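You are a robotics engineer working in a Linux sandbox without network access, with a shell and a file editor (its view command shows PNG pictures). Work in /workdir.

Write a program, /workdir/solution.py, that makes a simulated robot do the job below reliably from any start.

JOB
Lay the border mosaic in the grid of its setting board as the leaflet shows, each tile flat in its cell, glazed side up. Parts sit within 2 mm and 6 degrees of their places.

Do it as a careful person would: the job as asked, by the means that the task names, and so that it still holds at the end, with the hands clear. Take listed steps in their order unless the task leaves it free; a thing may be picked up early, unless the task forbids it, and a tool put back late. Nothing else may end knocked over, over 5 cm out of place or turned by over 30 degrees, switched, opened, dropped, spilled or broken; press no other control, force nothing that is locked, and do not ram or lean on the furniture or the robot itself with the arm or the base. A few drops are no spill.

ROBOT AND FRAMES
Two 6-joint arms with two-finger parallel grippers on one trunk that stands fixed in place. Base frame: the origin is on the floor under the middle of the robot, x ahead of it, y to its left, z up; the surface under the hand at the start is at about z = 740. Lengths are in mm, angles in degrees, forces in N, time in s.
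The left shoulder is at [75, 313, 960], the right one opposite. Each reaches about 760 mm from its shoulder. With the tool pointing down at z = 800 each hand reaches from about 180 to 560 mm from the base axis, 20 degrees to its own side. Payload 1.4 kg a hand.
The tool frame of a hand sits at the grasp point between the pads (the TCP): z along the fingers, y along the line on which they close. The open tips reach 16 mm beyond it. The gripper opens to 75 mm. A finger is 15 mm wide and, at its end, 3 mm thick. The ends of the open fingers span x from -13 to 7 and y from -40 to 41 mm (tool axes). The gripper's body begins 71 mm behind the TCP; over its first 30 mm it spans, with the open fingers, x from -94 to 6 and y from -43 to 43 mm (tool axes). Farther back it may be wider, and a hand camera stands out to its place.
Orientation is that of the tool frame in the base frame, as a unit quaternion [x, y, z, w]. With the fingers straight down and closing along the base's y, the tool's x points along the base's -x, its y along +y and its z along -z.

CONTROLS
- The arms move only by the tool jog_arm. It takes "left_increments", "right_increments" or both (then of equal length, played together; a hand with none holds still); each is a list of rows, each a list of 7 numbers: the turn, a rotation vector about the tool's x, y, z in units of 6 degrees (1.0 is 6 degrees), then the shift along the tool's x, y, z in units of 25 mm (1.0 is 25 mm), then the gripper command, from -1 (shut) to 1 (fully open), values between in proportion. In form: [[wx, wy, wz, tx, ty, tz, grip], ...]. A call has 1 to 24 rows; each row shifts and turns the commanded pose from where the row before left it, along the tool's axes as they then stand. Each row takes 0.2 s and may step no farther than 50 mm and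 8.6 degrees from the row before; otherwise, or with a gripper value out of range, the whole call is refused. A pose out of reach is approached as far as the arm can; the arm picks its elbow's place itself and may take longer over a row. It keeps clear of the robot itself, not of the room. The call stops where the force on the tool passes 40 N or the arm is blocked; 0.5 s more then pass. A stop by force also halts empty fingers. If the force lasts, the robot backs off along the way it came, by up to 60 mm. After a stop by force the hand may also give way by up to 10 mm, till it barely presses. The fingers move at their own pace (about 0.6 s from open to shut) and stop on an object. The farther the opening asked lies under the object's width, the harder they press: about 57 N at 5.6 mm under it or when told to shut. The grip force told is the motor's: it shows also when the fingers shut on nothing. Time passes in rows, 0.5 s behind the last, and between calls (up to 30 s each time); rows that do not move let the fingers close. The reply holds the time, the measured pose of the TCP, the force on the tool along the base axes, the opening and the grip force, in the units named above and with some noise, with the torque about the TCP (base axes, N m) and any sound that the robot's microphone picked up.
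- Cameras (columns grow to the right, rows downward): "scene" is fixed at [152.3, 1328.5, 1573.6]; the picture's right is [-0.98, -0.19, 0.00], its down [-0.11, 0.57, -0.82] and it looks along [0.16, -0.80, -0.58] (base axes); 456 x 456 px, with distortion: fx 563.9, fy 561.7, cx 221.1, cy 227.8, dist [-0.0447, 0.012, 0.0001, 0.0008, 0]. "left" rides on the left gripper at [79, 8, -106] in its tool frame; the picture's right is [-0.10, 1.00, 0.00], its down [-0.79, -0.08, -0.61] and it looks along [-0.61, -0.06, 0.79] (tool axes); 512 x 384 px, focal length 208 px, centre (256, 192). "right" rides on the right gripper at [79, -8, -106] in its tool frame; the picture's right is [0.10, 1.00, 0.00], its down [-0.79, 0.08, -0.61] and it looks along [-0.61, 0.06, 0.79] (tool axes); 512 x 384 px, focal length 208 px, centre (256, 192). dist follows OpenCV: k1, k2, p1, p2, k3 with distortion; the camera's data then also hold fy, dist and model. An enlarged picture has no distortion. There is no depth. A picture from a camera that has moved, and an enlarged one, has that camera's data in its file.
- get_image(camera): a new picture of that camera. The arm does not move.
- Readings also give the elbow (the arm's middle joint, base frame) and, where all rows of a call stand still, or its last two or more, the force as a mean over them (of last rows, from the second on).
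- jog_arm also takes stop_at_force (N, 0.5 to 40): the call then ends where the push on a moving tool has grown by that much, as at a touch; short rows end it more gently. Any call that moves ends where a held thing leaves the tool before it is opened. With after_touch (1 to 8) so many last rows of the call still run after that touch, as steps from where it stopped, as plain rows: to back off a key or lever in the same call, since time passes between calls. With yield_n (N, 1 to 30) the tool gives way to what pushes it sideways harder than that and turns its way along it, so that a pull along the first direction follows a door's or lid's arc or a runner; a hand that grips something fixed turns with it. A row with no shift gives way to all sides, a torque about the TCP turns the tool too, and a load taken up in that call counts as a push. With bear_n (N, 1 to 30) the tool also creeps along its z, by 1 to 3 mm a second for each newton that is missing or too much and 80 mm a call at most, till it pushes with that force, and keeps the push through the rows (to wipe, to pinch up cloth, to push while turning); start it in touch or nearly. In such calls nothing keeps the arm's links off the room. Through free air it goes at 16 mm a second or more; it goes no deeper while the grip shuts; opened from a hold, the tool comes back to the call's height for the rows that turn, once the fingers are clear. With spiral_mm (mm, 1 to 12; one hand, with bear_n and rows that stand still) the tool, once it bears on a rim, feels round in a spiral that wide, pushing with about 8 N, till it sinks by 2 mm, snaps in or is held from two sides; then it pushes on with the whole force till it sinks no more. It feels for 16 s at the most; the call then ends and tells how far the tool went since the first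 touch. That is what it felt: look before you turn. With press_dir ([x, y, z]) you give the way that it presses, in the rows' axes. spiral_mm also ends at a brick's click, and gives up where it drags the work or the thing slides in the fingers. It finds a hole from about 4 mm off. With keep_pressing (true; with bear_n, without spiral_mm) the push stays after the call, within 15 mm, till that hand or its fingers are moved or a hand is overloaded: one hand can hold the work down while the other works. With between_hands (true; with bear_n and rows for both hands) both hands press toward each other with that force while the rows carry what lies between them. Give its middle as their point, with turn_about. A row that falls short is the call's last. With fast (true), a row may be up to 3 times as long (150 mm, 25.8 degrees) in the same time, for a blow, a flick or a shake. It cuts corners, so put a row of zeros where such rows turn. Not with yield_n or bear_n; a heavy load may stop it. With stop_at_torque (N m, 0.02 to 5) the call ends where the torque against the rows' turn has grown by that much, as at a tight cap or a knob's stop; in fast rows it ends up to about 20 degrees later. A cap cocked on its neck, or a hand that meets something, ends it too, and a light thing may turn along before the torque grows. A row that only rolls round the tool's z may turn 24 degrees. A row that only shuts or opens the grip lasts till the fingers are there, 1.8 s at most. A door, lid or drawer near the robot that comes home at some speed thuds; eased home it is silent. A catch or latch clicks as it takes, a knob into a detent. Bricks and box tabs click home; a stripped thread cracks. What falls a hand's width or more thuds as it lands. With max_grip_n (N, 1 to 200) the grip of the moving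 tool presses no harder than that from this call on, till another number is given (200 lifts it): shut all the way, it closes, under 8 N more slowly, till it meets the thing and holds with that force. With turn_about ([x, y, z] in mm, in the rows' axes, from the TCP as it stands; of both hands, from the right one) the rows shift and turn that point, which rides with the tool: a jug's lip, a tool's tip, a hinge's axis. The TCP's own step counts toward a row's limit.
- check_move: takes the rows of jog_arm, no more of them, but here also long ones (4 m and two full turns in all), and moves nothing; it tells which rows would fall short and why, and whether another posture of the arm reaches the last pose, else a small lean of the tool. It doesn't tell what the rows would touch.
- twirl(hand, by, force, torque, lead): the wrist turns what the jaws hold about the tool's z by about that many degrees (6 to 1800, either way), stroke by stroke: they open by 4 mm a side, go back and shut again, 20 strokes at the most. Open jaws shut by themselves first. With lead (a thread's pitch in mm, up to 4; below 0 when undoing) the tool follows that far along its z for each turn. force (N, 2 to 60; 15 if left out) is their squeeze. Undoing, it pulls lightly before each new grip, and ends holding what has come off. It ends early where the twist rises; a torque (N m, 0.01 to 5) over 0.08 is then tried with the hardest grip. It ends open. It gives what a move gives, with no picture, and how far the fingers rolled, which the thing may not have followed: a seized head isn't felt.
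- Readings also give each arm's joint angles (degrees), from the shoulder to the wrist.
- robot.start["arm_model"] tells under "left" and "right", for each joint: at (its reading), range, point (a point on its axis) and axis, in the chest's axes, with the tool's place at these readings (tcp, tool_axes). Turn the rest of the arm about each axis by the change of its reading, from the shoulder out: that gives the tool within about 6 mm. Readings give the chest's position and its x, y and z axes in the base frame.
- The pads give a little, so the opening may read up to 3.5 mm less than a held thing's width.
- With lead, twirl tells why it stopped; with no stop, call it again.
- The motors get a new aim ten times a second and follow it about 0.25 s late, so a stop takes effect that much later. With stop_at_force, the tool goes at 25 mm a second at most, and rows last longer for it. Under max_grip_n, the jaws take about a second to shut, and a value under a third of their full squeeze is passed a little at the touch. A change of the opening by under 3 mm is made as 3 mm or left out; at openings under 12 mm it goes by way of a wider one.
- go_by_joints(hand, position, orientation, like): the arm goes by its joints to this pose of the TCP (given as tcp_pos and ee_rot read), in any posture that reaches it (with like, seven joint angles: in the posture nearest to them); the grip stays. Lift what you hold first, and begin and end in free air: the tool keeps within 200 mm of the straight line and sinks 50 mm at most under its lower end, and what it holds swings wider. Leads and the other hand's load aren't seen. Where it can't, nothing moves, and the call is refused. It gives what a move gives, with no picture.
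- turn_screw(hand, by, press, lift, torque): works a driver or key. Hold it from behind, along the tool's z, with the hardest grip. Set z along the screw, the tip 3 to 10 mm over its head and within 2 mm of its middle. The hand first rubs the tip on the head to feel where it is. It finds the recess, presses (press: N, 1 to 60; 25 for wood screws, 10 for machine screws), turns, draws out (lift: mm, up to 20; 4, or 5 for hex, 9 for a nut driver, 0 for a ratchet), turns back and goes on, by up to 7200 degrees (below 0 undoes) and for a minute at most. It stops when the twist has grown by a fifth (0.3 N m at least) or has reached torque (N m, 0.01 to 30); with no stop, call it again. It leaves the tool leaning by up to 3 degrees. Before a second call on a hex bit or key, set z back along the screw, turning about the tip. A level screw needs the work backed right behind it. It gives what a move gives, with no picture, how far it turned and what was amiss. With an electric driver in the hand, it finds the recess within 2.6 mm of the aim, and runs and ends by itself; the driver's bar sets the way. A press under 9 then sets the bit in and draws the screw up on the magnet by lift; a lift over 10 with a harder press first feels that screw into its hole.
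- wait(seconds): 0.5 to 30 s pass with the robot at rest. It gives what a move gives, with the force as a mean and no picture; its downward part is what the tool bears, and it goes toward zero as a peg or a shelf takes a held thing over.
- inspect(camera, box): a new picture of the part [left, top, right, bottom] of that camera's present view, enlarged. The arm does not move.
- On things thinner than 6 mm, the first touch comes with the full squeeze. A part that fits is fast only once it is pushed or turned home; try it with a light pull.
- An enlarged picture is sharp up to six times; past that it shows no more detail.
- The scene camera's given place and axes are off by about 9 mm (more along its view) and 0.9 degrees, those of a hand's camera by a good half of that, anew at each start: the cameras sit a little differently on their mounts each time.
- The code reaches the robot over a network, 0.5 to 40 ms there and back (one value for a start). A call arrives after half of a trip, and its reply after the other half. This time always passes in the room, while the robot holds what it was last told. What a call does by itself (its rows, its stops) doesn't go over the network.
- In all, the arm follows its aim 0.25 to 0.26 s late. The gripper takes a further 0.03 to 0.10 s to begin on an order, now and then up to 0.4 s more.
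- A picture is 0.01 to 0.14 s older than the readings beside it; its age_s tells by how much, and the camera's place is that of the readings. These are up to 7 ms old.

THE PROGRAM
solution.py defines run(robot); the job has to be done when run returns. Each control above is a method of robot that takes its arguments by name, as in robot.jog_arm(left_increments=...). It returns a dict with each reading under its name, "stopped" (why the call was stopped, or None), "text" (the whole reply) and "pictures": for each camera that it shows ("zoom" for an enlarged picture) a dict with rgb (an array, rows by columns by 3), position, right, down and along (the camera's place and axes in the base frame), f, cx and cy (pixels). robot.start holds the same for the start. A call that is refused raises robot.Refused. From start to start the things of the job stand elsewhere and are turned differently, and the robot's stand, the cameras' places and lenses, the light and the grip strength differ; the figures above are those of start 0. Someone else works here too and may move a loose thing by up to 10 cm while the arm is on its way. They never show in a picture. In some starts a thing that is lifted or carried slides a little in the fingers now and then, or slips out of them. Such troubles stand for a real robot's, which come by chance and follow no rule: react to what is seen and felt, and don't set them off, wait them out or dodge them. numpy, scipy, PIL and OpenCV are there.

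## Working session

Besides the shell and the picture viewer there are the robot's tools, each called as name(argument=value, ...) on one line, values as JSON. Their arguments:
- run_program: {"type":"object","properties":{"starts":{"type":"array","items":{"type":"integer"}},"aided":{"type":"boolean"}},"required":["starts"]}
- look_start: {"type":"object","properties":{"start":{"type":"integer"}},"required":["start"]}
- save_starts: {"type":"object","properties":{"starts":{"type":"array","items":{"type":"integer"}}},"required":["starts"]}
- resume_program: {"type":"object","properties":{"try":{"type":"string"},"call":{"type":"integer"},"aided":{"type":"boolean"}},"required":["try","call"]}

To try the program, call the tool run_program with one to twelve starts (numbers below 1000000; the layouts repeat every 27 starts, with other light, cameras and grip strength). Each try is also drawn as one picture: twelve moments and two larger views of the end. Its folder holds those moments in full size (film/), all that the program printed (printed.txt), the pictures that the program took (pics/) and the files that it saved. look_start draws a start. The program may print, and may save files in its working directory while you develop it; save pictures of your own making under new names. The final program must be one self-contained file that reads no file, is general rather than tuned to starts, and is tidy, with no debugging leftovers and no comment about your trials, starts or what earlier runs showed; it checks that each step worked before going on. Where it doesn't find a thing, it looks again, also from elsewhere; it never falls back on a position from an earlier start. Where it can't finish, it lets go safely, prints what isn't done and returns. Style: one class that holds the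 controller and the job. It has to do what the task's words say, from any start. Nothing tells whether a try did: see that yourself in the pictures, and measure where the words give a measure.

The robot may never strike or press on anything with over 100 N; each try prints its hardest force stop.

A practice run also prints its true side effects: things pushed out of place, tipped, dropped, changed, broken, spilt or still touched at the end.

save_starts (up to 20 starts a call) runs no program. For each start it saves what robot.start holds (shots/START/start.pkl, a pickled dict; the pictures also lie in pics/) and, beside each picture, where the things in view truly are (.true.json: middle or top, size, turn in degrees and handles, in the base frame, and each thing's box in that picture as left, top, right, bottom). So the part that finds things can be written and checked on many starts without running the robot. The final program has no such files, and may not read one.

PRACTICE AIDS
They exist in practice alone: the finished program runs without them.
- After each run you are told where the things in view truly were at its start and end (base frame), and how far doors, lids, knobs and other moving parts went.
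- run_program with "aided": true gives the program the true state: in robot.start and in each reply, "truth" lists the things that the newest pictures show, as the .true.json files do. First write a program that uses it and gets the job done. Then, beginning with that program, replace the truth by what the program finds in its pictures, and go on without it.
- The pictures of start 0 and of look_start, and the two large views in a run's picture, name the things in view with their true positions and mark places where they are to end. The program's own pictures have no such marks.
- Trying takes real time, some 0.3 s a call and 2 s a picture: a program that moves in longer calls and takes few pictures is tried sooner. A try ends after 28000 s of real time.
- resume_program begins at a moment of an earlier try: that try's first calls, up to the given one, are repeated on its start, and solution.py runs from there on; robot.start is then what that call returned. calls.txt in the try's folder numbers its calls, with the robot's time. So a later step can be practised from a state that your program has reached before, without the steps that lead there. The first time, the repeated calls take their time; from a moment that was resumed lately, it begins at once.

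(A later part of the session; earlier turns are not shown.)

```bash
cd /workdir; grep -v "line up\|ribs \|match" runs/012_start0/log.txt | cut -c1-210 | head -120
```

```text
  48   47.0 calibrated [-0.42 -0.06  0.08 -2.66  1.94 -2.71  1.19 -0.39  5.35 -0.01 -0.09  0.03] [ 0.78  1.25 -0.32 -3.32 -2.04 -2.53  1.47  1.7  -5.76  0.27  0.2   0.17] [368.88 254.49 760.35   0.     0.   -89
  69   71.9 survey [2, 4, 4, 2, 4, 4]
  72   77.2 TILE lozenge [ 487.96 -103.96   92.16] moved [3.95 7.64] None
  72   77.2 FERRY right 0 [359.8   24.45  92.16]
  76   80.6 TROUBLE the lozenge isn't where it was
  79   83.6 TILE lozenge [ 491.07 -177.34   92.16] moved [  1.6  -55.38] None
  79   83.6 FERRY right 0 [359.8   24.45  92.16]
  82   85.9    locate [ 2.43 -3.65 -7.67  0.02  0.35 -3.98] 0.59
  87   91.2    gripped 35.30 of 36.02 [ 0.16 -0.68 -0.58  0.38 -0.11  0.23]
  94  104.4 TILE lozenge [360.    22.9   92.16] moved [ 0.19 -1.55] (3.5, 0, 36)
  94  104.4 offset (2.2, 0, 0)
  97  106.0    locate [ 0.64 -1.54 -0.7  -0.25  0.03 -0.24] 0.56
 101  110.5    gripped 35.30 of 36.02 [ 0.26 -0.66 -0.56  0.15 -0.04 -0.26]
 103  113.3    load [-0.59 -0.12 -0.33] [-0.24 -0.38  0.05] 0.56
 117  121.2    load [ 0.06 -0.01 -0.12] [-0.06  0.03 -0.05] 0.57
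 117  121.2    RELEASE 1 [ 0.05  0.17  5.55  0.1   0.16 -0.4 ]
 125  128.1 LAID lozenge [ -1.54  -1.28   1.54   8.83   6.15 178.05] [ 3.71  3.71 -0.63 -0.63] 0.56
 126  129.5    SEAT [-5.08  7.23  0.  ] [1.88 1.51 0.  ]
 127  131.2    rub from [357.36 326.81 773.11]  [116.0, -349.1, 1218.0]|left joints allow a turn about the tool's z of: [60.0, -180.0]|chest position: [0.1, -0.2, 960.0]|chest axes: [[1.0, 0.0, 0.0001], [0.0, 1
 128  132.5    rub to [357.44 325.13 772.83] [-2.5, 0.9, 2.8]
 135  138.0 LAID lozenge [ -1.59  -1.27   1.71   8.63   6.28 178.79] [ 3.83  3.9  -0.41 -0.48] 0.56
 136  139.4    SEAT [-4.02  3.93  0.  ] [1.7  1.38 0.  ]
 137  141.2    rub from [361.81 327.66 771.8 ] ]|right_elbow: [116.0, -349.1, 1218.0]|left joints allow a turn about the tool's z of: [150.0, -90.0]|chest position: [0.2, -0.1, 960.0]|chest axes: [[1.0, 0.0, 0.
 138  142.5    rub to [362.77 325.94 770.29] [-2.6, 1.8, 6.4]
 145  148.0 LAID lozenge [   0.17    0.46   -0.41   -0.48   -0.08 -179.84] [-0.29 -0.38 -0.53 -0.44] 0.62
 147  152.0 TILE lozenge [669.15 501.12  14.55] moved [1.96 4.21] None
 147  152.0 DRAG left 35.00 [-129.9  -75.     0. ]
 151  160.0    rub from [675.81 502.16 751.7 ]  [116.0, -349.1, 1218.0]|left joints allow a turn about the tool's z of: [30.0, -200.0]|chest position: [0.1, -0.2, 960.0]|chest axes: [[1.0, 0.0, 0.0001], [0.0, 1
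 152  164.3    rub to [567.51 433.52 748.15] [3.3, 2.0, 6.1]
 155  168.6 TILE lozenge [525.47 426.55  14.55] moved [-15.27   0.43] (3.5, 0, 36)
 155  168.6 offset (0, 0, 0)
 161  173.2 TROUBLE the lozenge isn't where it was
 164  179.0 TILE lozenge [540.82 426.18  14.55] moved [15.35 -1.87] (3.5, 0, 36)
 164  179.0 offset (0, 2.0, 0)
 168  185.6 TROUBLE the lozenge isn't where it was
 171  191.2 DRAG left 0.00 [-28.28 -28.28   0.  ]
 175  200.0    rub from [543.05 427.49 749.72] : [116.0, -349.1, 1218.0]|left joints allow a turn about the tool's z of: [40.0, -50.0]|chest position: [0.1, -0.2, 960.0]|chest axes: [[1.0, 0.0, 0.0001], [0.0, 1
 176  201.7    rub to [524.8  406.27 748.81] [4.6, 1.6, 6.3]
 179  206.1 TILE white corner [418.32  -4.61 -28.85] moved [ 2.17 -0.5 ] (3.5, 0, 30)
 179  206.1 offset (-2, 0, 0)
 182  207.7    locate [ 0.61 -0.3   0.11 -0.2  -0.45  2.14] 0.58
 188  213.7    gripped 29.80 of 30.50 [-0.98 -0.72 -0.62  0.24 -0.08  0.  ]
 190  216.7    load [-0.98 -0.4  -0.84] [ 0.52 -1.42 -0.21] 0.62
 196  219.4    load [ 0.06 -0.03 -0.13] [0.23 0.01 0.1 ] 0.69
 196  219.4    RELEASE 0 [ 0.04 -0.03  8.75 -0.26 -0.15  0.06]
 204  225.9 LAID white corner [-3.19  0.5   1.99  5.56  7.83 -0.03] [ 3.64  3.67 -0.9   2.04] 0.58
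 205  227.2    SEAT [1.5 0.7 0. ] [ 3.2  -0.51  0.  ]
 206  229.0    rub from [350.62 308.86 770.76] |right_elbow: [116.0, -349.1, 1218.0]|left joints allow a turn about the tool's z of: [120.0, -120.0]|chest position: [0.2, -0.1, 960.0]|chest axes: [[1.0, 0.0, 0.
 207  230.5    rub to [350.09 306.69 770.23] [1.2, 0.9, 5.0]
 214  236.0 LAID white corner [-0.56 -0.19  0.2   2.41  6.05  1.25] [ 0.91  1.89 -1.63 -0.32] 0.50
 216  239.6 TILE white corner [ 542.36  480.15 -167.33] moved [13.89  4.1 ] (3.5, 10, 30)
 216  239.6 offset (0, 0, 6)
 219  241.4    locate [-0.93  0.36  1.64  0.    0.09 -0.78] 0.47
 225  247.2    gripped 29.50 of 30.50 [-1.34 -0.09 -0.38  0.1  -0.09  0.17]
 227  251.1    load [-1.66 -0.13  2.04] [ 0.67 -1.28  0.37] 0.66
 281  286.1    load [-0.32 -0.04  0.43] [ 0.46 -0.25  0.26] 0.66
 281  286.1    RELEASE 5 [-0.47 -0.08  5.49  0.45  0.07 -0.23]
 289  292.8 LAID white corner [ 0.41 -1.06  1.88 -8.53  0.86  5.27] [-0.74  4.23  3.5  -1.  ] 0.56
 290  294.2    SEAT [-10.48  -5.89   0.  ] [ 1.39 -2.49  0.  ]
 291  295.9    rub from [393.74 344.52 774.35] |right_elbow: [116.0, -349.1, 1218.0]|left joints allow a turn about the tool's z of: [120.0, -120.0]|chest position: [0.2, -0.1, 960.0]|chest axes: [[1.0, 0.0, 0.
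 292  297.4    rub to [391.63 344.05 773.22] [-0.1, 0.4, 1.6]
 299  302.9 LAID white corner [-0.2   0.38 -0.43  0.22  0.31  0.48] [-0.37 -0.37 -0.55 -0.43] 0.65
 301  305.8 TILE white corner [ 488.01  535.5  -131.21] moved [-22.05 -14.76] (3.5, 0, 30)
 301  305.8 offset (0, 0, 0)
 304  311.2   ! jog_arm None nt angles: [-41.0, 11.9, 0.0, 97.1, 73.0, 88.1, -2.6] | right_elbow: [116.0, -349.1, 1218.0] | left joints allow a turn about the tool's z of: [240.0, 0.0] | chest position: [0.2, -
 304  311.2 TROUBLE the way was blocked
 306  316.4 TILE white corner [ 505.46  548.16 -131.21] moved [-0.54 -0.84] (3.5, 10, 30)
 306  316.4 offset (2, 0, 0)
 311  320.8    locate [ 0.22 -0.76  0.47 -0.03  0.09 -1.35] 0.53
 317  326.6    gripped 29.80 of 30.50 [-0.11 -0.05 -0.03  0.01  0.24 -0.13]
 319  331.6    load [-3.19 -0.15 -0.02] [ 0.02 -1.67 -0.22] 0.68
 331  338.9    load [-0.5   0.01  0.63] [ 0.03 -0.39  0.01] 0.69
 341  344.9    load [-0.1   0.    0.13] [-0.   -0.05  0.  ] 0.71
 341  344.9    RELEASE 1 [-0.37  0.22  4.77 -0.06 -0.1   0.01]
 349  351.4 LAID white corner [ 3.5   0.33  2.21 -0.05 -7.6  -0.39] [ 2.27 -0.61  3.83  3.82] 0.54
 350  352.7    SEAT [-0.27  1.97  0.  ] [3.53 0.33 0.  ]
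 351  354.5    rub from [386.01 216.44 770.59] elbow: [116.0, -349.1, 1218.0]|left joints allow a turn about the tool's z of: [140.0, -100.0]|chest position: [0.2, -0.1, 960.0]|chest axes: [[1.0, 0.0, 0.0001], 
 352  356.0    rub to [385.18 214.44 770.56] [-2.8, 2.0, 3.8]
 359  361.5 LAID white corner [ 2.49 -0.24  1.01 -3.75 -8.33  0.36] [-0.09 -1.24  3.61  1.61] 0.45
 360  363.1    SEAT [-1.84  0.08  0.  ] [ 2.53 -0.27  0.  ]
 361  364.9    rub from [386.86 211.97 770.31] _elbow: [116.0, -349.1, 1218.0]|left joints allow a turn about the tool's z of: [230.0, -10.0]|chest position: [0.1, -0.1, 960.0]|chest axes: [[1.0, 0.0, 0.0001], 
 362  366.2    rub to [386.44 210.68 770.12] [-1.5, 4.1, 7.7]
 369  371.7 LAID white corner [ 0.24 -1.14 -0.33 -4.81 -5.05  0.69] [-1.78 -1.12  1.81 -0.76] 0.46
 372  378.1 TILE white corner [549.46 -19.83 -52.94] moved [1.4  2.66] None
 372  378.1 FERRY left 30 [399.72  44.61 -52.94]
 378  387.6    locate [-2.19  0.28  1.79 -0.05 -0.55 -1.67] 0.56
 381  391.2    gripped 29.50 of 30.50 [ 0.69 -0.33  1.19  0.07  0.04  0.21]
 387  398.7 TILE white corner [398.05  43.11 -52.94] moved [-1.67 -1.5 ] (3.5, 0, 30)
 387  398.7 offset (0, -2, 0)
 390  400.4    locate [ 1.82  0.44  0.09 -0.23 -0.45  1.04] 0.58
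 394  404.9    gripped 29.80 of 30.50 [-0.02 -0.12  0.84 -0.02 -0.04 -0.41]
 396  407.2    load [ 0.5  -0.17 -0.36] [ 0.72 -1.7  -0.1 ] 0.69
 403  410.6    load [-0.37 -0.25  1.05] [0.1  0.44 0.2 ] 0.69
 413  416.6    load [ 0.04 -0.02 -0.11] [ 0.13 -0.02  0.04] 0.67
 413  416.6    RELEASE 1 [ 0.05  0.    5.05 -0.05 -0.13 -0.21]
 421  423.5 LAID white corner [-0.18  0.27 -0.66 -0.17  0.22 -0.58] [-0.71 -0.54 -0.66 -0.76] 0.65
 423  427.3 TILE yellow corner [321.53 498.09 -77.02] moved [-0.52 -0.85] (6.5, 0, 30)
 423  427.3 offset (0, 0, 0)
 426  428.8    locate [ 1.   -0.29  2.27 -0.02 -0.11 -0.28] 0.48
 431  434.0    gripped 29.50 of 30.50 [ 0.02 -0.58  0.18  0.1  -0.17 -0.23]
 433  436.1    load [-0.57  0.43 -0.62] [0.31 0.76 0.4 ] 0.52
 469  456.1    load [ 0.44  0.16 -0.7 ] [ 0.45 -0.04  0.34] 0.44
 469  456.1    RELEASE 7 [ 0.65  0.18  7.99  0.5  -0.03 -0.46]
 477  462.7 LAID yellow corner [-2.45 -0.12  1.73 -3.32  5.56 -0.4 ] [ 2.71  1.58 -0.19  3.05] 0.56
 478  464.0    SEAT [ 1.69 -2.72  0.  ] [2.49 0.14 0.  ]
 479  465.8    rub from [385.41 305.73 770.34] [119.1, -349.9, 1218.1]|left joints allow a turn about the tool's z of: [120.0, -120.0]|chest position: [0.1, -0.1, 960.0]|chest axes: [[1.0, 0.0, 0.0001], [0.0, 1
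 480  467.1    rub to [384.93 304.5  770.39] [-0.5, 1.1, 3.9]
 487  472.6 LAID yellow corner [-0.23  0.57 -0.55  0.19  0.07 -0.04] [-0.61 -0.62 -0.52 -0.48] 0.59
 489  475.6 TILE yellow corner [ 368.57  600.97 -107.12] moved [1.79 0.72] (6.5, 0, 30)
 489  475.6 offset (0, 0, 0)
 492  477.1    locate [-0.15  0.45  0.48 -0.02  0.31  0.03] 0.55
 496  481.4    gripped 29.80 of 30.50 [ 0.27  0.1   0.17  0.09  0.2  -0.26]
 498  486.6    load [-1.42 -0.09  0.11] [ 0.15 -1.79  0.33] 0.56
 521  499.9    load [-0.12  0.01  0.21] [0.47 0.07 0.2 ] 0.64
 521  499.9    RELEASE 3 [ 0.02  0.06  5.49  0.36 -0.   -0.03]
 529  506.2 LAID yellow corner [-0.18 -0.29 -0.21 -1.16  0.86  0.02] [ 0.14 -0.04 -0.65 -0.15] 0.54
 531  509.2 TILE yellow corner [445.53 669.78 -28.85] moved [3.67 0.3 ] (6.5, 0, 30)
 531  509.2 offset (0, 0, 0)
 538  516.3    locate [-0.21  0.37  0.73  0.11  0.11 -0.19] 0.43
 541  519.7    gripped 29.80 of 30.50 [ 0.12  0.21  0.23  0.01 -0.09  0.03]
```

```bash
cd /workdir; ls; wc -l src/*.py dev/*.py; cat build.sh; cat src/a_geom.py
```

```text
build.sh
dev
pics
runs
shots
solution.py
src
start0
   173 src/a_geom.py
   359 src/b_vision.py
   155 src/c_arm.py
   686 src/d_ctrl.py
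    48 dev/base.py
   107 dev/boardfit0.py
    45 dev/calfit.py
    37 dev/dbg.py
    40 dev/e10.py
    21 dev/e11.py
    17 dev/e12.py
    46 dev/e9.py
    34 dev/kin.py
    19 dev/lash.py
    35 dev/lib.py
     8 dev/micro.py
    15 dev/sheet.py
    14 dev/t1.py
    23 dev/t10.py
     6 dev/t11.py
    23 dev/t12.py
     8 dev/t2.py
    15 dev/t3.py
    12 dev/t4.py
    19 dev/t5.py
    29 dev/t6.py
    31 dev/t7.py
    19 dev/t8.py
    17 dev/t9.py
    67 dev/vis0.py
  2128 total
#!/bin/bash
cd /workdir; cat src/[a-y]_*.py dev/dbg.py "$@" > solution.py; python3 -m pyflakes solution.py 2>/dev/null; python3 -c "import solution"
"""Lays the border mosaic into the grid of its setting board.

Lengths are in mm and angles in degrees. Poses are 4 x 4 matrices. The frame of a tile sits in the
middle of its underside; that of the board in the middle of its grid, with x along it and z up.
"""
from itertools import product
from types import SimpleNamespace as Record

import cv2
import numpy as np
from numpy.linalg import inv, norm
from scipy.ndimage import gaussian_filter1d, map_coordinates, maximum_filter1d
from scipy.optimize import least_squares
from scipy.spatial.transform import Rotation


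# ------------------------------------------------------------------------------------ geometry

def pose(rotation=np.eye(3), position=(0, 0, 0)):
    matrix = np.eye(4)
    matrix[:3, :3], matrix[:3, 3] = rotation, np.ravel(position)
    return matrix


def shift(x=0, y=0, z=0):
    return pose(position=(x, y, z))


def turn(axis, angle):
    c, s = np.cos(np.radians(angle)), np.sin(np.radians(angle))
    i, j = {"x": (1, 2), "y": (2, 0), "z": (0, 1)}[axis]
    matrix = np.eye(4)
    matrix[i, i], matrix[i, j], matrix[j, i], matrix[j, j] = c, -s, s, c
    return matrix


def to_vector(matrix):
    """A pose as its position and rotation vector."""
    return np.r_[matrix[:3, 3], Rotation.from_matrix(matrix[:3, :3]).as_rotvec(degrees=True)]


def from_vector(vector):
    return pose(cv2.Rodrigues(np.radians(vector[3:]))[0], vector[:3])


def apply(matrix, points):
    return np.asarray(points) @ matrix[:3, :3].T + matrix[:3, 3]


def unit(vectors):
    return vectors / (norm(vectors, axis=-1, keepdims=True) + 1e-12)


def heading(vector):
    return np.degrees(np.arctan2(vector[1], vector[0]))


def slope(matrix):
    """The angle between a frame's z and the vertical."""
    return np.degrees(np.arccos(np.clip(matrix[2, 2], -1, 1)))


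def level(matrix, z):
    """The frame laid flat at height z."""
    return shift(*matrix[:2, 3], z) @ turn("z", heading(matrix[:, 0]))


def at_height(points, z):
    return np.c_[points, np.full(len(points), z)]


def outward(outline):
    """The outward normals of the sides of a counter-clockwise outline."""
    along = unit(np.roll(outline, -1, 0) - outline)
    return np.c_[along[:, 1], -along[:, 0]]


def inset(outline, margin):
    after = outward(outline)
    before = np.roll(after, 1, 0)
    return outline - margin * (before + after) / (1 + (before * after).sum(1))[:, None]


def rectangle(length, width):
    return np.array([[-1, -1], [1, -1], [1, 1], [-1, 1]]) * [length / 2, width / 2]


def project(view, points):
    """The pixels of points that are given in the camera's frame."""
    return view.centre + view.f * points[..., :2] / np.maximum(points[..., 2:], 1)


def backproject(view, eye, pixels, z):
    """Where the rays through these pixels meet the height z."""
    rays = at_height((np.reshape(pixels, (-1, 2)) - view.centre) / view.f, 1) @ eye[:3, :3].T
    return eye[:3, 3] + rays * ((z - eye[2, 3]) / np.minimum(rays[:, 2], -1e-3))[:, None]


def sample(channel, pixels):
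    return map_coordinates(channel, [pixels[..., 1] - 0.5, pixels[..., 0] - 0.5], order=1, mode="nearest")


def in_picture(view, pixels, margin):
    return ((pixels > margin) & (pixels < np.array(view.rgb.shape[1::-1]) - margin)).all(-1)


# ------------------------------------------------------------------------------------ the mosaic

JOINT, RIB_WIDTH, RIB_CREST, RIB_HEIGHT, BOARD_THICKNESS = 3.0, 2.0, 0.7, 4.0, 22.0
GRID, BOARD = (282.0, 97.0), (322.0, 137.0)
BISCUIT, INLAY = 2.5, 0.5


def tile_kind(name, colour, cell, height=11.0, bevel=0.8, turns=(0, 180)):
    """A kind of tile, from the middle lines of the ribs round its cell."""
    cell = np.array(cell, float)
    outline = inset(cell, JOINT / 2)
    moments = cv2.moments(outline.astype(np.float32))
    middle = np.array([moments["m10"], moments["m01"]]) / moments["m00"]
    outline = outline - middle
    rings = np.array([at_height(inset(outline, margin), z) for margin, z in
                      ((0, 0), (0, BISCUIT), (0, height - bevel), (0.3 * bevel, height - 0.3 * bevel),
                       (bevel, height))])
    return Record(name=name, colour=colour, cell=cell - middle, middle=middle, outline=outline, rings=rings,
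                  height=height, shallow=min(height - bevel - 3, 6.5), turns=turns,
                  radius=norm(outline, axis=1).max(),
                  rim=np.linspace(rings[0], np.roll(rings[0], 1, 0), 6, endpoint=False).reshape(-1, 3))


LOZENGE = tile_kind("lozenge", "black", [(24, 0), (0, 33.5), (-24, 0), (0, -33.5)])
WHITE = tile_kind("white corner", "white", [(24, 0), (0, -33.5), (38, -33.5), (38, 0)], turns=(0,))
YELLOW = tile_kind("yellow corner", "yellow", [(24, 0), (38, 0), (38, 33.5), (0, 33.5)], turns=(0,))
WIDE = tile_kind("wide bar", "blue", rectangle(27, 67))
NARROW = tile_kind("narrow bar", "grey", rectangle(19, 67))
PENCIL = tile_kind("pencil", "black", rectangle(141, 15), height=14.0, bevel=4.0)

# The leaflet's steps in their order: the kind of tile, and x, y and turn of each of its cells.
STEPS = [(LOZENGE, [(-76, 0, 0), (65, 0, 0)]),
         (WHITE, list(product((-76, 65), [0], (0, 180)))),
         (YELLOW, list(product((-76, 65), [0], (0, 180)))),
         (WIDE, [(-127.5, 0, 0), (13.5, 0, 0)]),
         (NARROW, [(-28.5, 0, 0), (-9.5, 0, 0), (112.5, 0, 0), (131.5, 0, 0)]),
         (PENCIL, list(product((-70.5, 70.5), (-41, 41), [0])))]
KINDS = [kind for kind, _ in STEPS]


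def make_cells():
    return [Record(kind=kind, pose=shift(x, y) @ turn("z", angle) @ shift(*kind.middle), tile=None)
            for kind, places in STEPS for x, y, angle in places]


def rib_samples():
    """Points on the middle lines of the ribs, away from crossings, and the ribs' directions."""
    points, directions = [], []
    for cell in make_cells():
        corners = apply(cell.pose, at_height(cell.kind.cell, RIB_HEIGHT / 4))
        for a, b in zip(corners, np.roll(corners, -1, 0)):
            for distance in np.arange(0, norm(b - a), 0.5):
                points.append(a + unit(b - a) * distance)
                directions.append(unit(b - a))
    points, directions = np.array(points), np.array(directions)
    free, kept = np.ones(len(points), bool), []
    for i in range(len(points)):
        if free[i]:
            distance = norm(points - points[i], axis=1)
            if (abs(directions[distance < 4] @ directions[i]) > 0.99).all():
                kept.append(i)
                free &= distance > 2.4
    return points[kept], directions[kept]


RIB_POINTS, RIB_DIRECTIONS = rib_samples()
```

```bash
cd /workdir; cat src/b_vision.py
```

```text
# ------------------------------------------------------------------------------------ fitting

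def hidden_by(kind, tile, eye, points):
    """Which points lie behind or in a tile, seen from the point eye."""
    local = inv(tile)
    eye, rays = apply(local, eye), apply(local, points) - apply(local, eye)
    sides = outward(kind.outline)
    normals = np.r_[at_height(sides, 0), [[0, 0, 1], [0, 0, -1]]]
    limits = np.r_[(sides * kind.outline).sum(1), kind.height, 0]
    speed = rays @ normals.T + 1e-12
    when = (limits - normals @ eye) / speed
    enter, leave = np.where(speed < 0, when, 0).max(1), np.where(speed > 0, when, 1).min(1)
    return enter < np.minimum(leave, 1)


def across(view, seen, points, directions):
    """For points on lines of a thing: pixels, the lines' directions and normals, pixels per mm."""
    local = apply(seen, points)
    pixels = project(view, local)
    along = unit(project(view, apply(seen, points + 0.1 * directions)) - pixels)
    return pixels, along, along[:, ::-1] * [-1, 1], view.f / np.maximum(local[:, 2], 1)


def pixel_jacobian(view, seen, points, normals):
    """How far the points' pixels go along the normals as the thing moves in its own frame."""
    local = apply(seen, points)
    pull = np.c_[normals, -(normals * local[:, :2]).sum(1) / local[:, 2]] * view.f / local[:, 2:] @ seen[:3, :3]
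    return np.c_[pull, np.radians(np.cross(points, pull))]


def adjust(view, seen, points, normals, targets, weights, noise, prior, spread):
    """Moves a thing's pose in the camera till its points lie on the lines found in the picture.

    Returns the pose, the misses in pixels and the pose's covariance in the thing's own frame.
    """
    stiffness = np.diag(1 / np.square(spread))
    for _ in range(4):
        miss = targets - (project(view, apply(seen, points)) * normals).sum(1)
        jacobian = pixel_jacobian(view, seen, points, normals)
        weight = weights / noise ** 2 / (1 + (miss / noise) ** 2) ** 2
        covariance = inv(jacobian.T @ (jacobian * weight[:, None]) + stiffness)
        step = covariance @ (jacobian.T @ (miss * weight) + stiffness @ to_vector(inv(seen) @ prior))
        seen = seen @ from_vector(step)
    return seen, miss, covariance


def orange(view):
    return (view.rgb[..., 0] - view.rgb[..., 1]) / (view.rgb[..., 0] + 25) > 0.15


def fit_ribs(view, seen, spread, reaches, visible=slice(None), pivot=(0, 0, 0), prior=None):
    """Refines the board's pose in the camera on its ribs, searching less far round by round."""
    redness = view.rgb[..., 0] - view.rgb[..., 1]
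    points, directions = RIB_POINTS[visible], RIB_DIRECTIONS[visible]
    sight = inv(seen)[:3, 3] - points
    steepness = sight[:, 2] / (abs(np.cross(directions, sight)[:, 2]) + 1e-6)
    middle = np.maximum(RIB_HEIGHT / 2 - (RIB_WIDTH - RIB_CREST) / 4 * steepness, RIB_HEIGHT / 4)
    points = np.c_[points[:, :2], middle] - pivot
    prior = (seen if prior is None else prior) @ shift(*pivot)
    seen = seen @ shift(*pivot)
    for reach in reaches:
        pixels, along, normals, scale = across(view, seen, points, directions)
        offsets = np.linspace(-1, 1, 41) * ((reach + 2.0) * scale + 1.5)[:, None]
        line = pixels[:, None] + offsets[..., None] * normals[:, None]
        profile = sum(sample(redness, line + (k * scale[:, None] * along)[:, None]) for k in (-0.7, 0, 0.7)) / 3
        floor = np.percentile(profile, 15, axis=1, keepdims=True)
        peak = profile.max(1, keepdims=True) - floor
        mass = np.clip((profile - floor) / (peak + 1e-3) - 0.25, 0, 0.4)
        shown = in_picture(view, pixels, 6)
        good = shown & (peak[:, 0] > 15) & (mass[:, 0] == 0) & (mass[:, -1] == 0)
        if good.sum() < 8:
            return None
        targets = (pixels * normals).sum(1) + (mass * offsets).sum(1) / (mass.sum(1) + 1e-9)
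        seen, miss, covariance = adjust(view, seen, points[good], normals[good], targets[good], 1.0,
                                        0.25 * reach * scale[good] + 0.1, prior, spread)
    matched = (abs(miss) < 0.25 * scale[good] + 0.15).sum()
    return Record(pose=seen @ shift(*-np.array(pivot)), matched=matched, share=matched / shown.sum(),
                  covariance=covariance)


def search_ribs(view, seen, reach):
    """The board's pose in the camera, from a guess that may be off by reach."""
    distance = cv2.distanceTransform((~orange(view)).astype(np.uint8), cv2.DIST_L2, 3)
    steps = np.arange(-reach, reach + 1, 2.0)
    moves = at_height(np.array(list(product(steps, steps))), 0)
    guesses = []
    for angle, z in product((-4, -2, 0, 2, 4), (-reach / 2, 0, reach / 2)):
        turned = seen @ turn("z", angle) @ shift(z=z)
        local = apply(turned, RIB_POINTS[::4] + moves[:, None])
        pixels = project(view, local)
        near = np.maximum(1 - sample(distance, pixels) * local[..., 2] / view.f / 3, 0)
        scores = (near * in_picture(view, pixels, 0)).sum(1)
        guesses.append((scores.max(), turned @ shift(*moves[scores.argmax()])))
    guesses.sort(key=lambda guess: -guess[0])
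    fits = [fit_ribs(view, guess, [10, 10, 10, 3, 3, 3], (4, 4, 3, 3, 2, 1.5, 1, 1)) for _, guess in guesses[:3]]
    return max(filter(None, fits), key=lambda fit: fit.matched, default=None)


def grid_pixels(view):
    """The pixels of the largest orange thing in a picture."""
    mask = orange(view)
    count, labels = cv2.connectedComponents(cv2.dilate(mask.astype(np.uint8), np.ones((5, 5))))
    rows, columns = np.nonzero(mask & (labels == np.bincount(labels[mask], minlength=count).argmax()))
    return np.c_[columns, rows] + 0.5


def find_grid(view, eye, z):
    """The board's pose in a camera that sees all four corners of the grid."""
    pixels = grid_pixels(view)
    if len(pixels) < 200:
        return None
    points = backproject(view, eye, pixels, z)[:, :2]
    _, size, angle = cv2.minAreaRect(points.astype(np.float32))
    lens = np.array([[view.f, 0, view.centre[0]], [0, view.f, view.centre[1]], [0, 0, 1]])
    fits = []
    for flip in (0, 180):
        local = points @ turn("z", angle + flip + 90 * (size[1] > size[0]))[:2, :2]
        corners = pixels[(local @ rectangle(2, 2).T).argmax(0)]
        model = at_height(rectangle(*GRID), RIB_HEIGHT / 2)
        _, rotation, position = cv2.solvePnP(model, corners, lens, None, flags=cv2.SOLVEPNP_SQPNP)
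        fits.append(search_ribs(view, pose(cv2.Rodrigues(rotation)[0], position), 6))
    best = max(filter(None, fits), key=lambda fit: fit.matched, default=None)
    return best if best and best.matched > 0.7 * len(RIB_POINTS) else None


def finger_apex(view, near, radius):
    """The pixel of the end of the dark finger that reaches up to within radius of the pixel near."""
    brightness = cv2.GaussianBlur(view.rgb.max(2), (0, 0), 0.8)
    height, width = brightness.shape
    left, right = np.clip([near[0] - radius, near[0] + radius], 0, width).astype(int)
    top, bottom = np.clip([near[1] - radius, near[1] + 2 * radius], 0, height).astype(int)
    patch = brightness[top:bottom, left:right]
    limit = (np.percentile(patch[-10:], 5) + np.median(patch[:len(patch) // 3])) / 2
    count, labels = cv2.connectedComponents((patch < limit).astype(np.uint8))
    finger = labels == 1 + np.bincount(labels[-1], minlength=count + 1)[1:].argmax()
    rows, columns = np.nonzero(finger)
    if len(rows) < 100 or rows.min() == 0:
        return None
    end = rows < rows.min() + 0.008 * view.f
    return np.array([left + columns[end].mean(), top + rows[end].mean()]) + 0.5


def tile_edges(kind, view, seen):
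    """Middles, directions and half lengths of short pieces of the edges that a camera sees of a tile."""
    eye, rings, edges = inv(seen)[:3, 3], kind.rings, []
    rise = np.diff(rings, axis=0)
    facing = (unit(np.cross(np.roll(rings[1:], -1, 1) - rings[1:], rise)) * unit(eye - rings[1:])).sum(2)
    for i, j in zip(range(4), (1, 2, 3, 0)):
        pixels, _, normals, _ = across(view, seen, rings[:, [i, j]].mean(1), unit(rings[:, j] - rings[:, i]))
        places = []
        for ring, place, shown in zip(rings, pixels @ normals[0], [*(facing[:, i] > 0), True]):
            if shown and all(abs(place - other) > 2.5 for other in places):
                places.append(place)
                edges.append((ring[i], ring[j]))
        if max(facing[0, i], facing[0, j]) > 0.1:
            edges.append((rings[0, j], rings[2, j]))
        if kind is LOZENGE:
            edges.append(tuple(at_height(kind.outline[[i, j]] * INLAY, kind.height)))
    pieces = []
    for a, b in edges:
        count = int(np.ceil(norm(b - a) / 5))
        half = (norm(b - a) - 1) / count / 2
        pieces += [(*(a + unit(b - a) * (0.5 + (2 * k + 1) * half)), *unit(b - a), half) for k in range(count)]
    pieces = np.array(pieces)
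    return pieces[:, :3], pieces[:, 3:6], pieces[:, 6]


def edge_candidates(view, seen, points, directions, halves, reach):
    """The strongest steps in colour across each piece of an edge: offsets in pixels and strengths."""
    _, _, normals, scale = across(view, seen, points, directions)
    spread = np.linspace(-0.85, 0.85, 7)[:, None, None] * halves[:, None] * directions
    offsets = np.arange(-1, 1, 0.5 / (reach * scale.max() + 3)) * (reach * scale.max() + 3)
    line = project(view, apply(seen, points + spread))[:, :, None] + offsets[:, None] * normals[:, None]
    profile = np.stack([sample(view.rgb[..., c], line).mean(0) for c in range(3)], -1)
    step = 2 * gaussian_filter1d(profile, 1.6, axis=1, order=1, mode="nearest")
    step = np.sqrt((step ** 2).mean(-1) + 4 * step.var(-1))
    before, middle, after = step[:, :-2], step[:, 1:-1], step[:, 2:]
    peaks = np.where((middle > before) & (middle >= after), middle, 0)
    places = offsets[1:-1] + 0.25 * (before - after) / np.minimum(before - 2 * middle + after, -1e-6)
    halo = peaks < 0.3 * maximum_filter1d(peaks, 15, axis=1)
    peaks = np.where(halo, 0, peaks)
    best = np.argsort(-peaks, axis=1)[:, :8]
    peaks = np.take_along_axis(peaks, best, 1)
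    return np.take_along_axis(places, best, 1), peaks ** 2 / (peaks ** 2 + 9)


def edge_evidence(view, kind, tile, spread, neighbours, floor):
    """For the edges of a tile in one view: how they move with its pose, and the steps in colour near them."""
    seen = inv(view.eye) @ tile
    points, directions, halves = tile_edges(kind, view, seen)
    pixels, places = project(view, apply(seen, points)), apply(tile, points)
    usable = in_picture(view, pixels, 8) & (sample(view.blocked, pixels) == 0) & (places[:, 2] > floor)
    for other, place in neighbours:
        usable &= ~hidden_by(other, place, view.eye[:3, 3], places)
    if not usable.any():
        return None
    points, directions, halves = points[usable], directions[usable], halves[usable]
    _, _, normals, scale = across(view, seen, points, directions)
    jacobian = pixel_jacobian(view, seen, points, normals)
    reach = 0.6 + 2.2 * (norm(jacobian @ spread.T, axis=1) / scale).max()
    return jacobian, scale, *edge_candidates(view, seen, points, directions, halves, reach)


def likely_errors(tile, frame, sizes):
    """Shifts along and turns about the axes of a frame, as rows in the tile's own frame."""
    return np.diag(sizes) @ np.kron(np.eye(2), frame[:3, :3].T @ tile[:3, :3])


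def fit_tile(views, kind, prior, spread, neighbours=(), floor=-np.inf):
    """A tile's pose from its edges above the floor in some views; the rows of spread are the prior's errors."""
    tile, random, stiffness = prior, np.random.default_rng(0), inv(spread.T @ spread)
    for share, starts in ((1.0, 200), (0.4, 60), (0.1, 10), (0.0, 1)):
        evidence = list(filter(None, (edge_evidence(view, kind, tile, share * spread, neighbours, floor)
                                      for view in views)))
        if sum(len(part[0]) for part in evidence) < 8:
            return Record(pose=prior, score=0)
        jacobian, scale, places, strength = map(np.concatenate, zip(*evidence))
        home = to_vector(inv(tile) @ prior)
        trials = random.normal(size=(starts, len(spread))) @ spread * share * np.linspace(0, 1.2, starts)[:, None]
        for blur in np.geomspace(0.14 + 0.5 * share, 0.12, 8):
            noise = np.hypot(blur * scale, 0.3)
            miss = places - (trials @ jacobian.T)[..., None]
            match = strength * np.exp(-0.5 * (miss / noise[:, None]) ** 2)
            weight = match / (match.sum(2, keepdims=True) + 0.25) / noise[:, None] ** 2
            system = np.einsum("sn,ni,nj->sij", weight.sum(2), jacobian, jacobian, optimize=True) + stiffness
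            pull = (weight * miss).sum(2) @ jacobian + (home - trials) @ stiffness
            trials = trials + np.linalg.solve(system, pull[..., None])[..., 0]
        support = match.max(2).sum(1)
        best = (support - 0.5 * ((trials - home) @ stiffness * (trials - home)).sum(1)).argmax()
        tile = tile @ from_vector(trials[best])
    return Record(pose=tile, score=support[best] / len(scale))


# ------------------------------------------------------------------------------------ colours

# For each surface, against the table round it: log(G/R), log(G/B), and the range of log(G).
SURFACES = {"table": (0, 0, -0.45, 0.4), "board": (-0.09, -0.10, -0.45, 0.05), "rib": (-0.6, 0.35, -1.0, 0.0),
            "white": (-0.08, -0.11, 0.15, 0.9), "yellow": (-0.18, 0.15, -0.1, 0.6), "blue": (0.07, -0.29, -0.3, 0.4),
            "grey": (-0.03, -0.145, -0.4, 0.1), "black": (-0.07, -0.13, -3.0, -0.55)}


def log_colours(rgb, blur):
    red, green, blue = np.log(cv2.GaussianBlur(rgb, (0, 0), blur) + 4).transpose(2, 0, 1)
    return np.dstack([green - red, green - blue, green])


def table_colour(rgb, blocked):
    """The table's colour in a camera: a set step greener than the grey of the fingers."""
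    colours = log_colours(rgb, 1.5)
    guess = np.median(colours[blocked > 0], axis=0) + [0.09, 0.10, 0]
    for _ in range(3):
        alike = (norm(colours[..., :2] - guess[:2], axis=2) < 0.04) & (blocked == 0)
        guess = np.median(colours[alike], axis=0) if alike.sum() > 2000 else guess
    return guess


def classify(view, table):
    """A mask for each kind of surface; the gripper's pixels are in none."""
    colours = log_colours(view.rgb, 0.7 * np.sqrt(view.f / 208)) - table.astype(np.float32)
    green = ((norm(colours[..., :2], axis=2) < 0.04) & (view.blocked == 0)).astype(np.float32)
    small = cv2.resize(np.dstack([green * colours[..., 2], green]), None, fx=0.125, fy=0.125,
                       interpolation=cv2.INTER_AREA)
    light, weight = cv2.resize(cv2.GaussianBlur(small, (0, 0), view.f / 80), green.shape[::-1]).transpose(2, 0, 1)
    light = colours[..., 2] - light / (weight + 0.01)
    misfit = [(colours[..., 0] - a) ** 2 + (colours[..., 1] - b) ** 2 + ((light - np.clip(light, low, high)) / 3) ** 2
              for a, b, low, high in SURFACES.values()]
    nearest = np.argmin(misfit, axis=0)
    return {name: (nearest == i) & (view.blocked == 0) for i, name in enumerate(SURFACES)}


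def silhouette(view, points):
    """The pixels that the hull of some points covers."""
    mask = np.zeros(view.rgb.shape[:2], np.uint8)
    local = apply(inv(view.eye), points)
    if (local[:, 2] > 10).sum() > 2:
        cv2.fillConvexPoly(mask, cv2.convexHull(np.int32(project(view, local[local[:, 2] > 10]))), 1)
    return mask > 0


def from_above(view, image, origin, size, step):
    """An image as seen from straight above, on a raster that starts at the frame origin."""
    lens = np.array([[view.f, 0, view.centre[0] - 0.5], [0, view.f, view.centre[1] - 0.5], [0, 0, 1]])
    warp = lens @ (inv(view.eye) @ origin)[:3, [0, 1, 3]] * [step, step, 1]
    flat = cv2.warpPerspective(image.astype(np.float32), warp, size, flags=cv2.INTER_LINEAR | cv2.WARP_INVERSE_MAP)
    return flat * (warp[2, 0] * np.arange(size[0]) + warp[2, 1] * np.arange(size[1])[:, None] + warp[2, 2] > 0)


def match_tile(view, evidence, colour, kind, near, reach):
    """The flat pose within reach of the point near in which a tile best fits the evidence.

    That is 1 where a pixel shows a thing, -1 where it shows the ground, and 0 where it tells nothing.
    """
    step = 1.5
    half = int((kind.radius + 18) / step)
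    middle = half + int(reach / step)
    origin, size = shift(*near) @ shift(-middle * step, -middle * step, kind.height), (2 * middle + 1,) * 2
    evidence, colour = (from_above(view, image, origin, size, step) for image in (evidence, colour))
    ray = near - view.eye[:3, 3]
    foot = ray[:2] * kind.height / ray[2] * 0.8

    def stamp(points):
        image = np.zeros((2 * half + 1,) * 2, np.uint8)
        hull = cv2.convexHull(np.int32((points / step + half) * 16))
        return cv2.fillConvexPoly(image, hull, 1, shift=4).astype(np.float32)

    best = Record(score=-2)
    for angle in np.arange(0, 360 / len(kind.turns), 150 / kind.radius):
        top = kind.outline @ turn("z", -angle)[:2, :2]
        face, whole = stamp(inset(top, 1.5 + (kind is PENCIL))), stamp(np.r_[top, top + foot])
        ring = cv2.dilate(whole, np.ones((7, 7))) - whole
        scores = cv2.matchTemplate(evidence, face / face.sum() - ring / ring.sum(), cv2.TM_CCORR) / 2
        row, column = np.unravel_index(scores.argmax(), scores.shape)
        if scores.max() > best.score:
            place = apply(origin, [(column + half) * step, (row + half) * step, -kind.height])
            share = (colour[row:row + 2 * half + 1, column:column + 2 * half + 1] * face).sum() / face.sum()
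            best = Record(kind=kind, score=scores.max(), pose=shift(*place) @ turn("z", angle), colour=share)
    return best


def overlap(first, second):
    """The area that two tiles share, seen from above."""
    outlines = [apply(tile.pose, tile.kind.rings[0])[:, :2].astype(np.float32) for tile in (first, second)]
    return cv2.intersectConvexConvex(*outlines)[0]


def find_tiles(view, masks, ignored, z):
    """The tiles that lie flat on the table at height z and show nearly whole in a picture."""
    things = ~masks["table"] & (view.blocked == 0) & ~ignored
    evidence = things.astype(np.float32) - masks["table"]
    count, labels = cv2.connectedComponents(things.astype(np.uint8))
    found = []
    for label in np.flatnonzero(np.bincount(labels.ravel(), minlength=count)[1:] > 20) + 1:
        rows, columns = np.nonzero(labels == label)
        points = backproject(view, view.eye, np.c_[columns, rows] + 0.5, z + 8)
        middle = np.r_[points[:, :2].mean(0), z]
        distance, extent = norm(middle - view.eye[:3, 3]), norm(points - middle, axis=1).max()
        if distance > 1.9 * (view.eye[2, 3] - z) or not 15 < extent < 150:
            continue
        for kind in KINDS:
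            if extent > 0.6 * kind.radius and masks[kind.colour][rows, columns].mean() > 0.1:
                tile = match_tile(view, evidence, masks[kind.colour], kind, middle, max(extent - kind.radius, 0) + 12)
                shown = share_in_view(view, tile)
                tile.range = distance * (1 if shown == 1 else 2)
                if tile.score > 0.72 and tile.colour > 0.25 and shown > 0.7:
                    found.append(tile)
    kept = []
    for tile in sorted(found, key=lambda tile: -tile.score - 0.3 * tile.colour):
        if all(overlap(tile, other) < 100 for other in kept):
            kept.append(tile)
    return kept


def share_in_view(view, tile):
    """How much of the rim of a tile a picture shows."""
    rim = inset(tile.kind.outline, -4)
    rim = np.linspace(rim, np.roll(rim, 1, 0), 5).reshape(-1, 2)
    pixels = project(view, apply(inv(view.eye) @ tile.pose, at_height(rim, 6)))
    return (in_picture(view, pixels, 1) & (sample(view.blocked, pixels) == 0)).mean()
```

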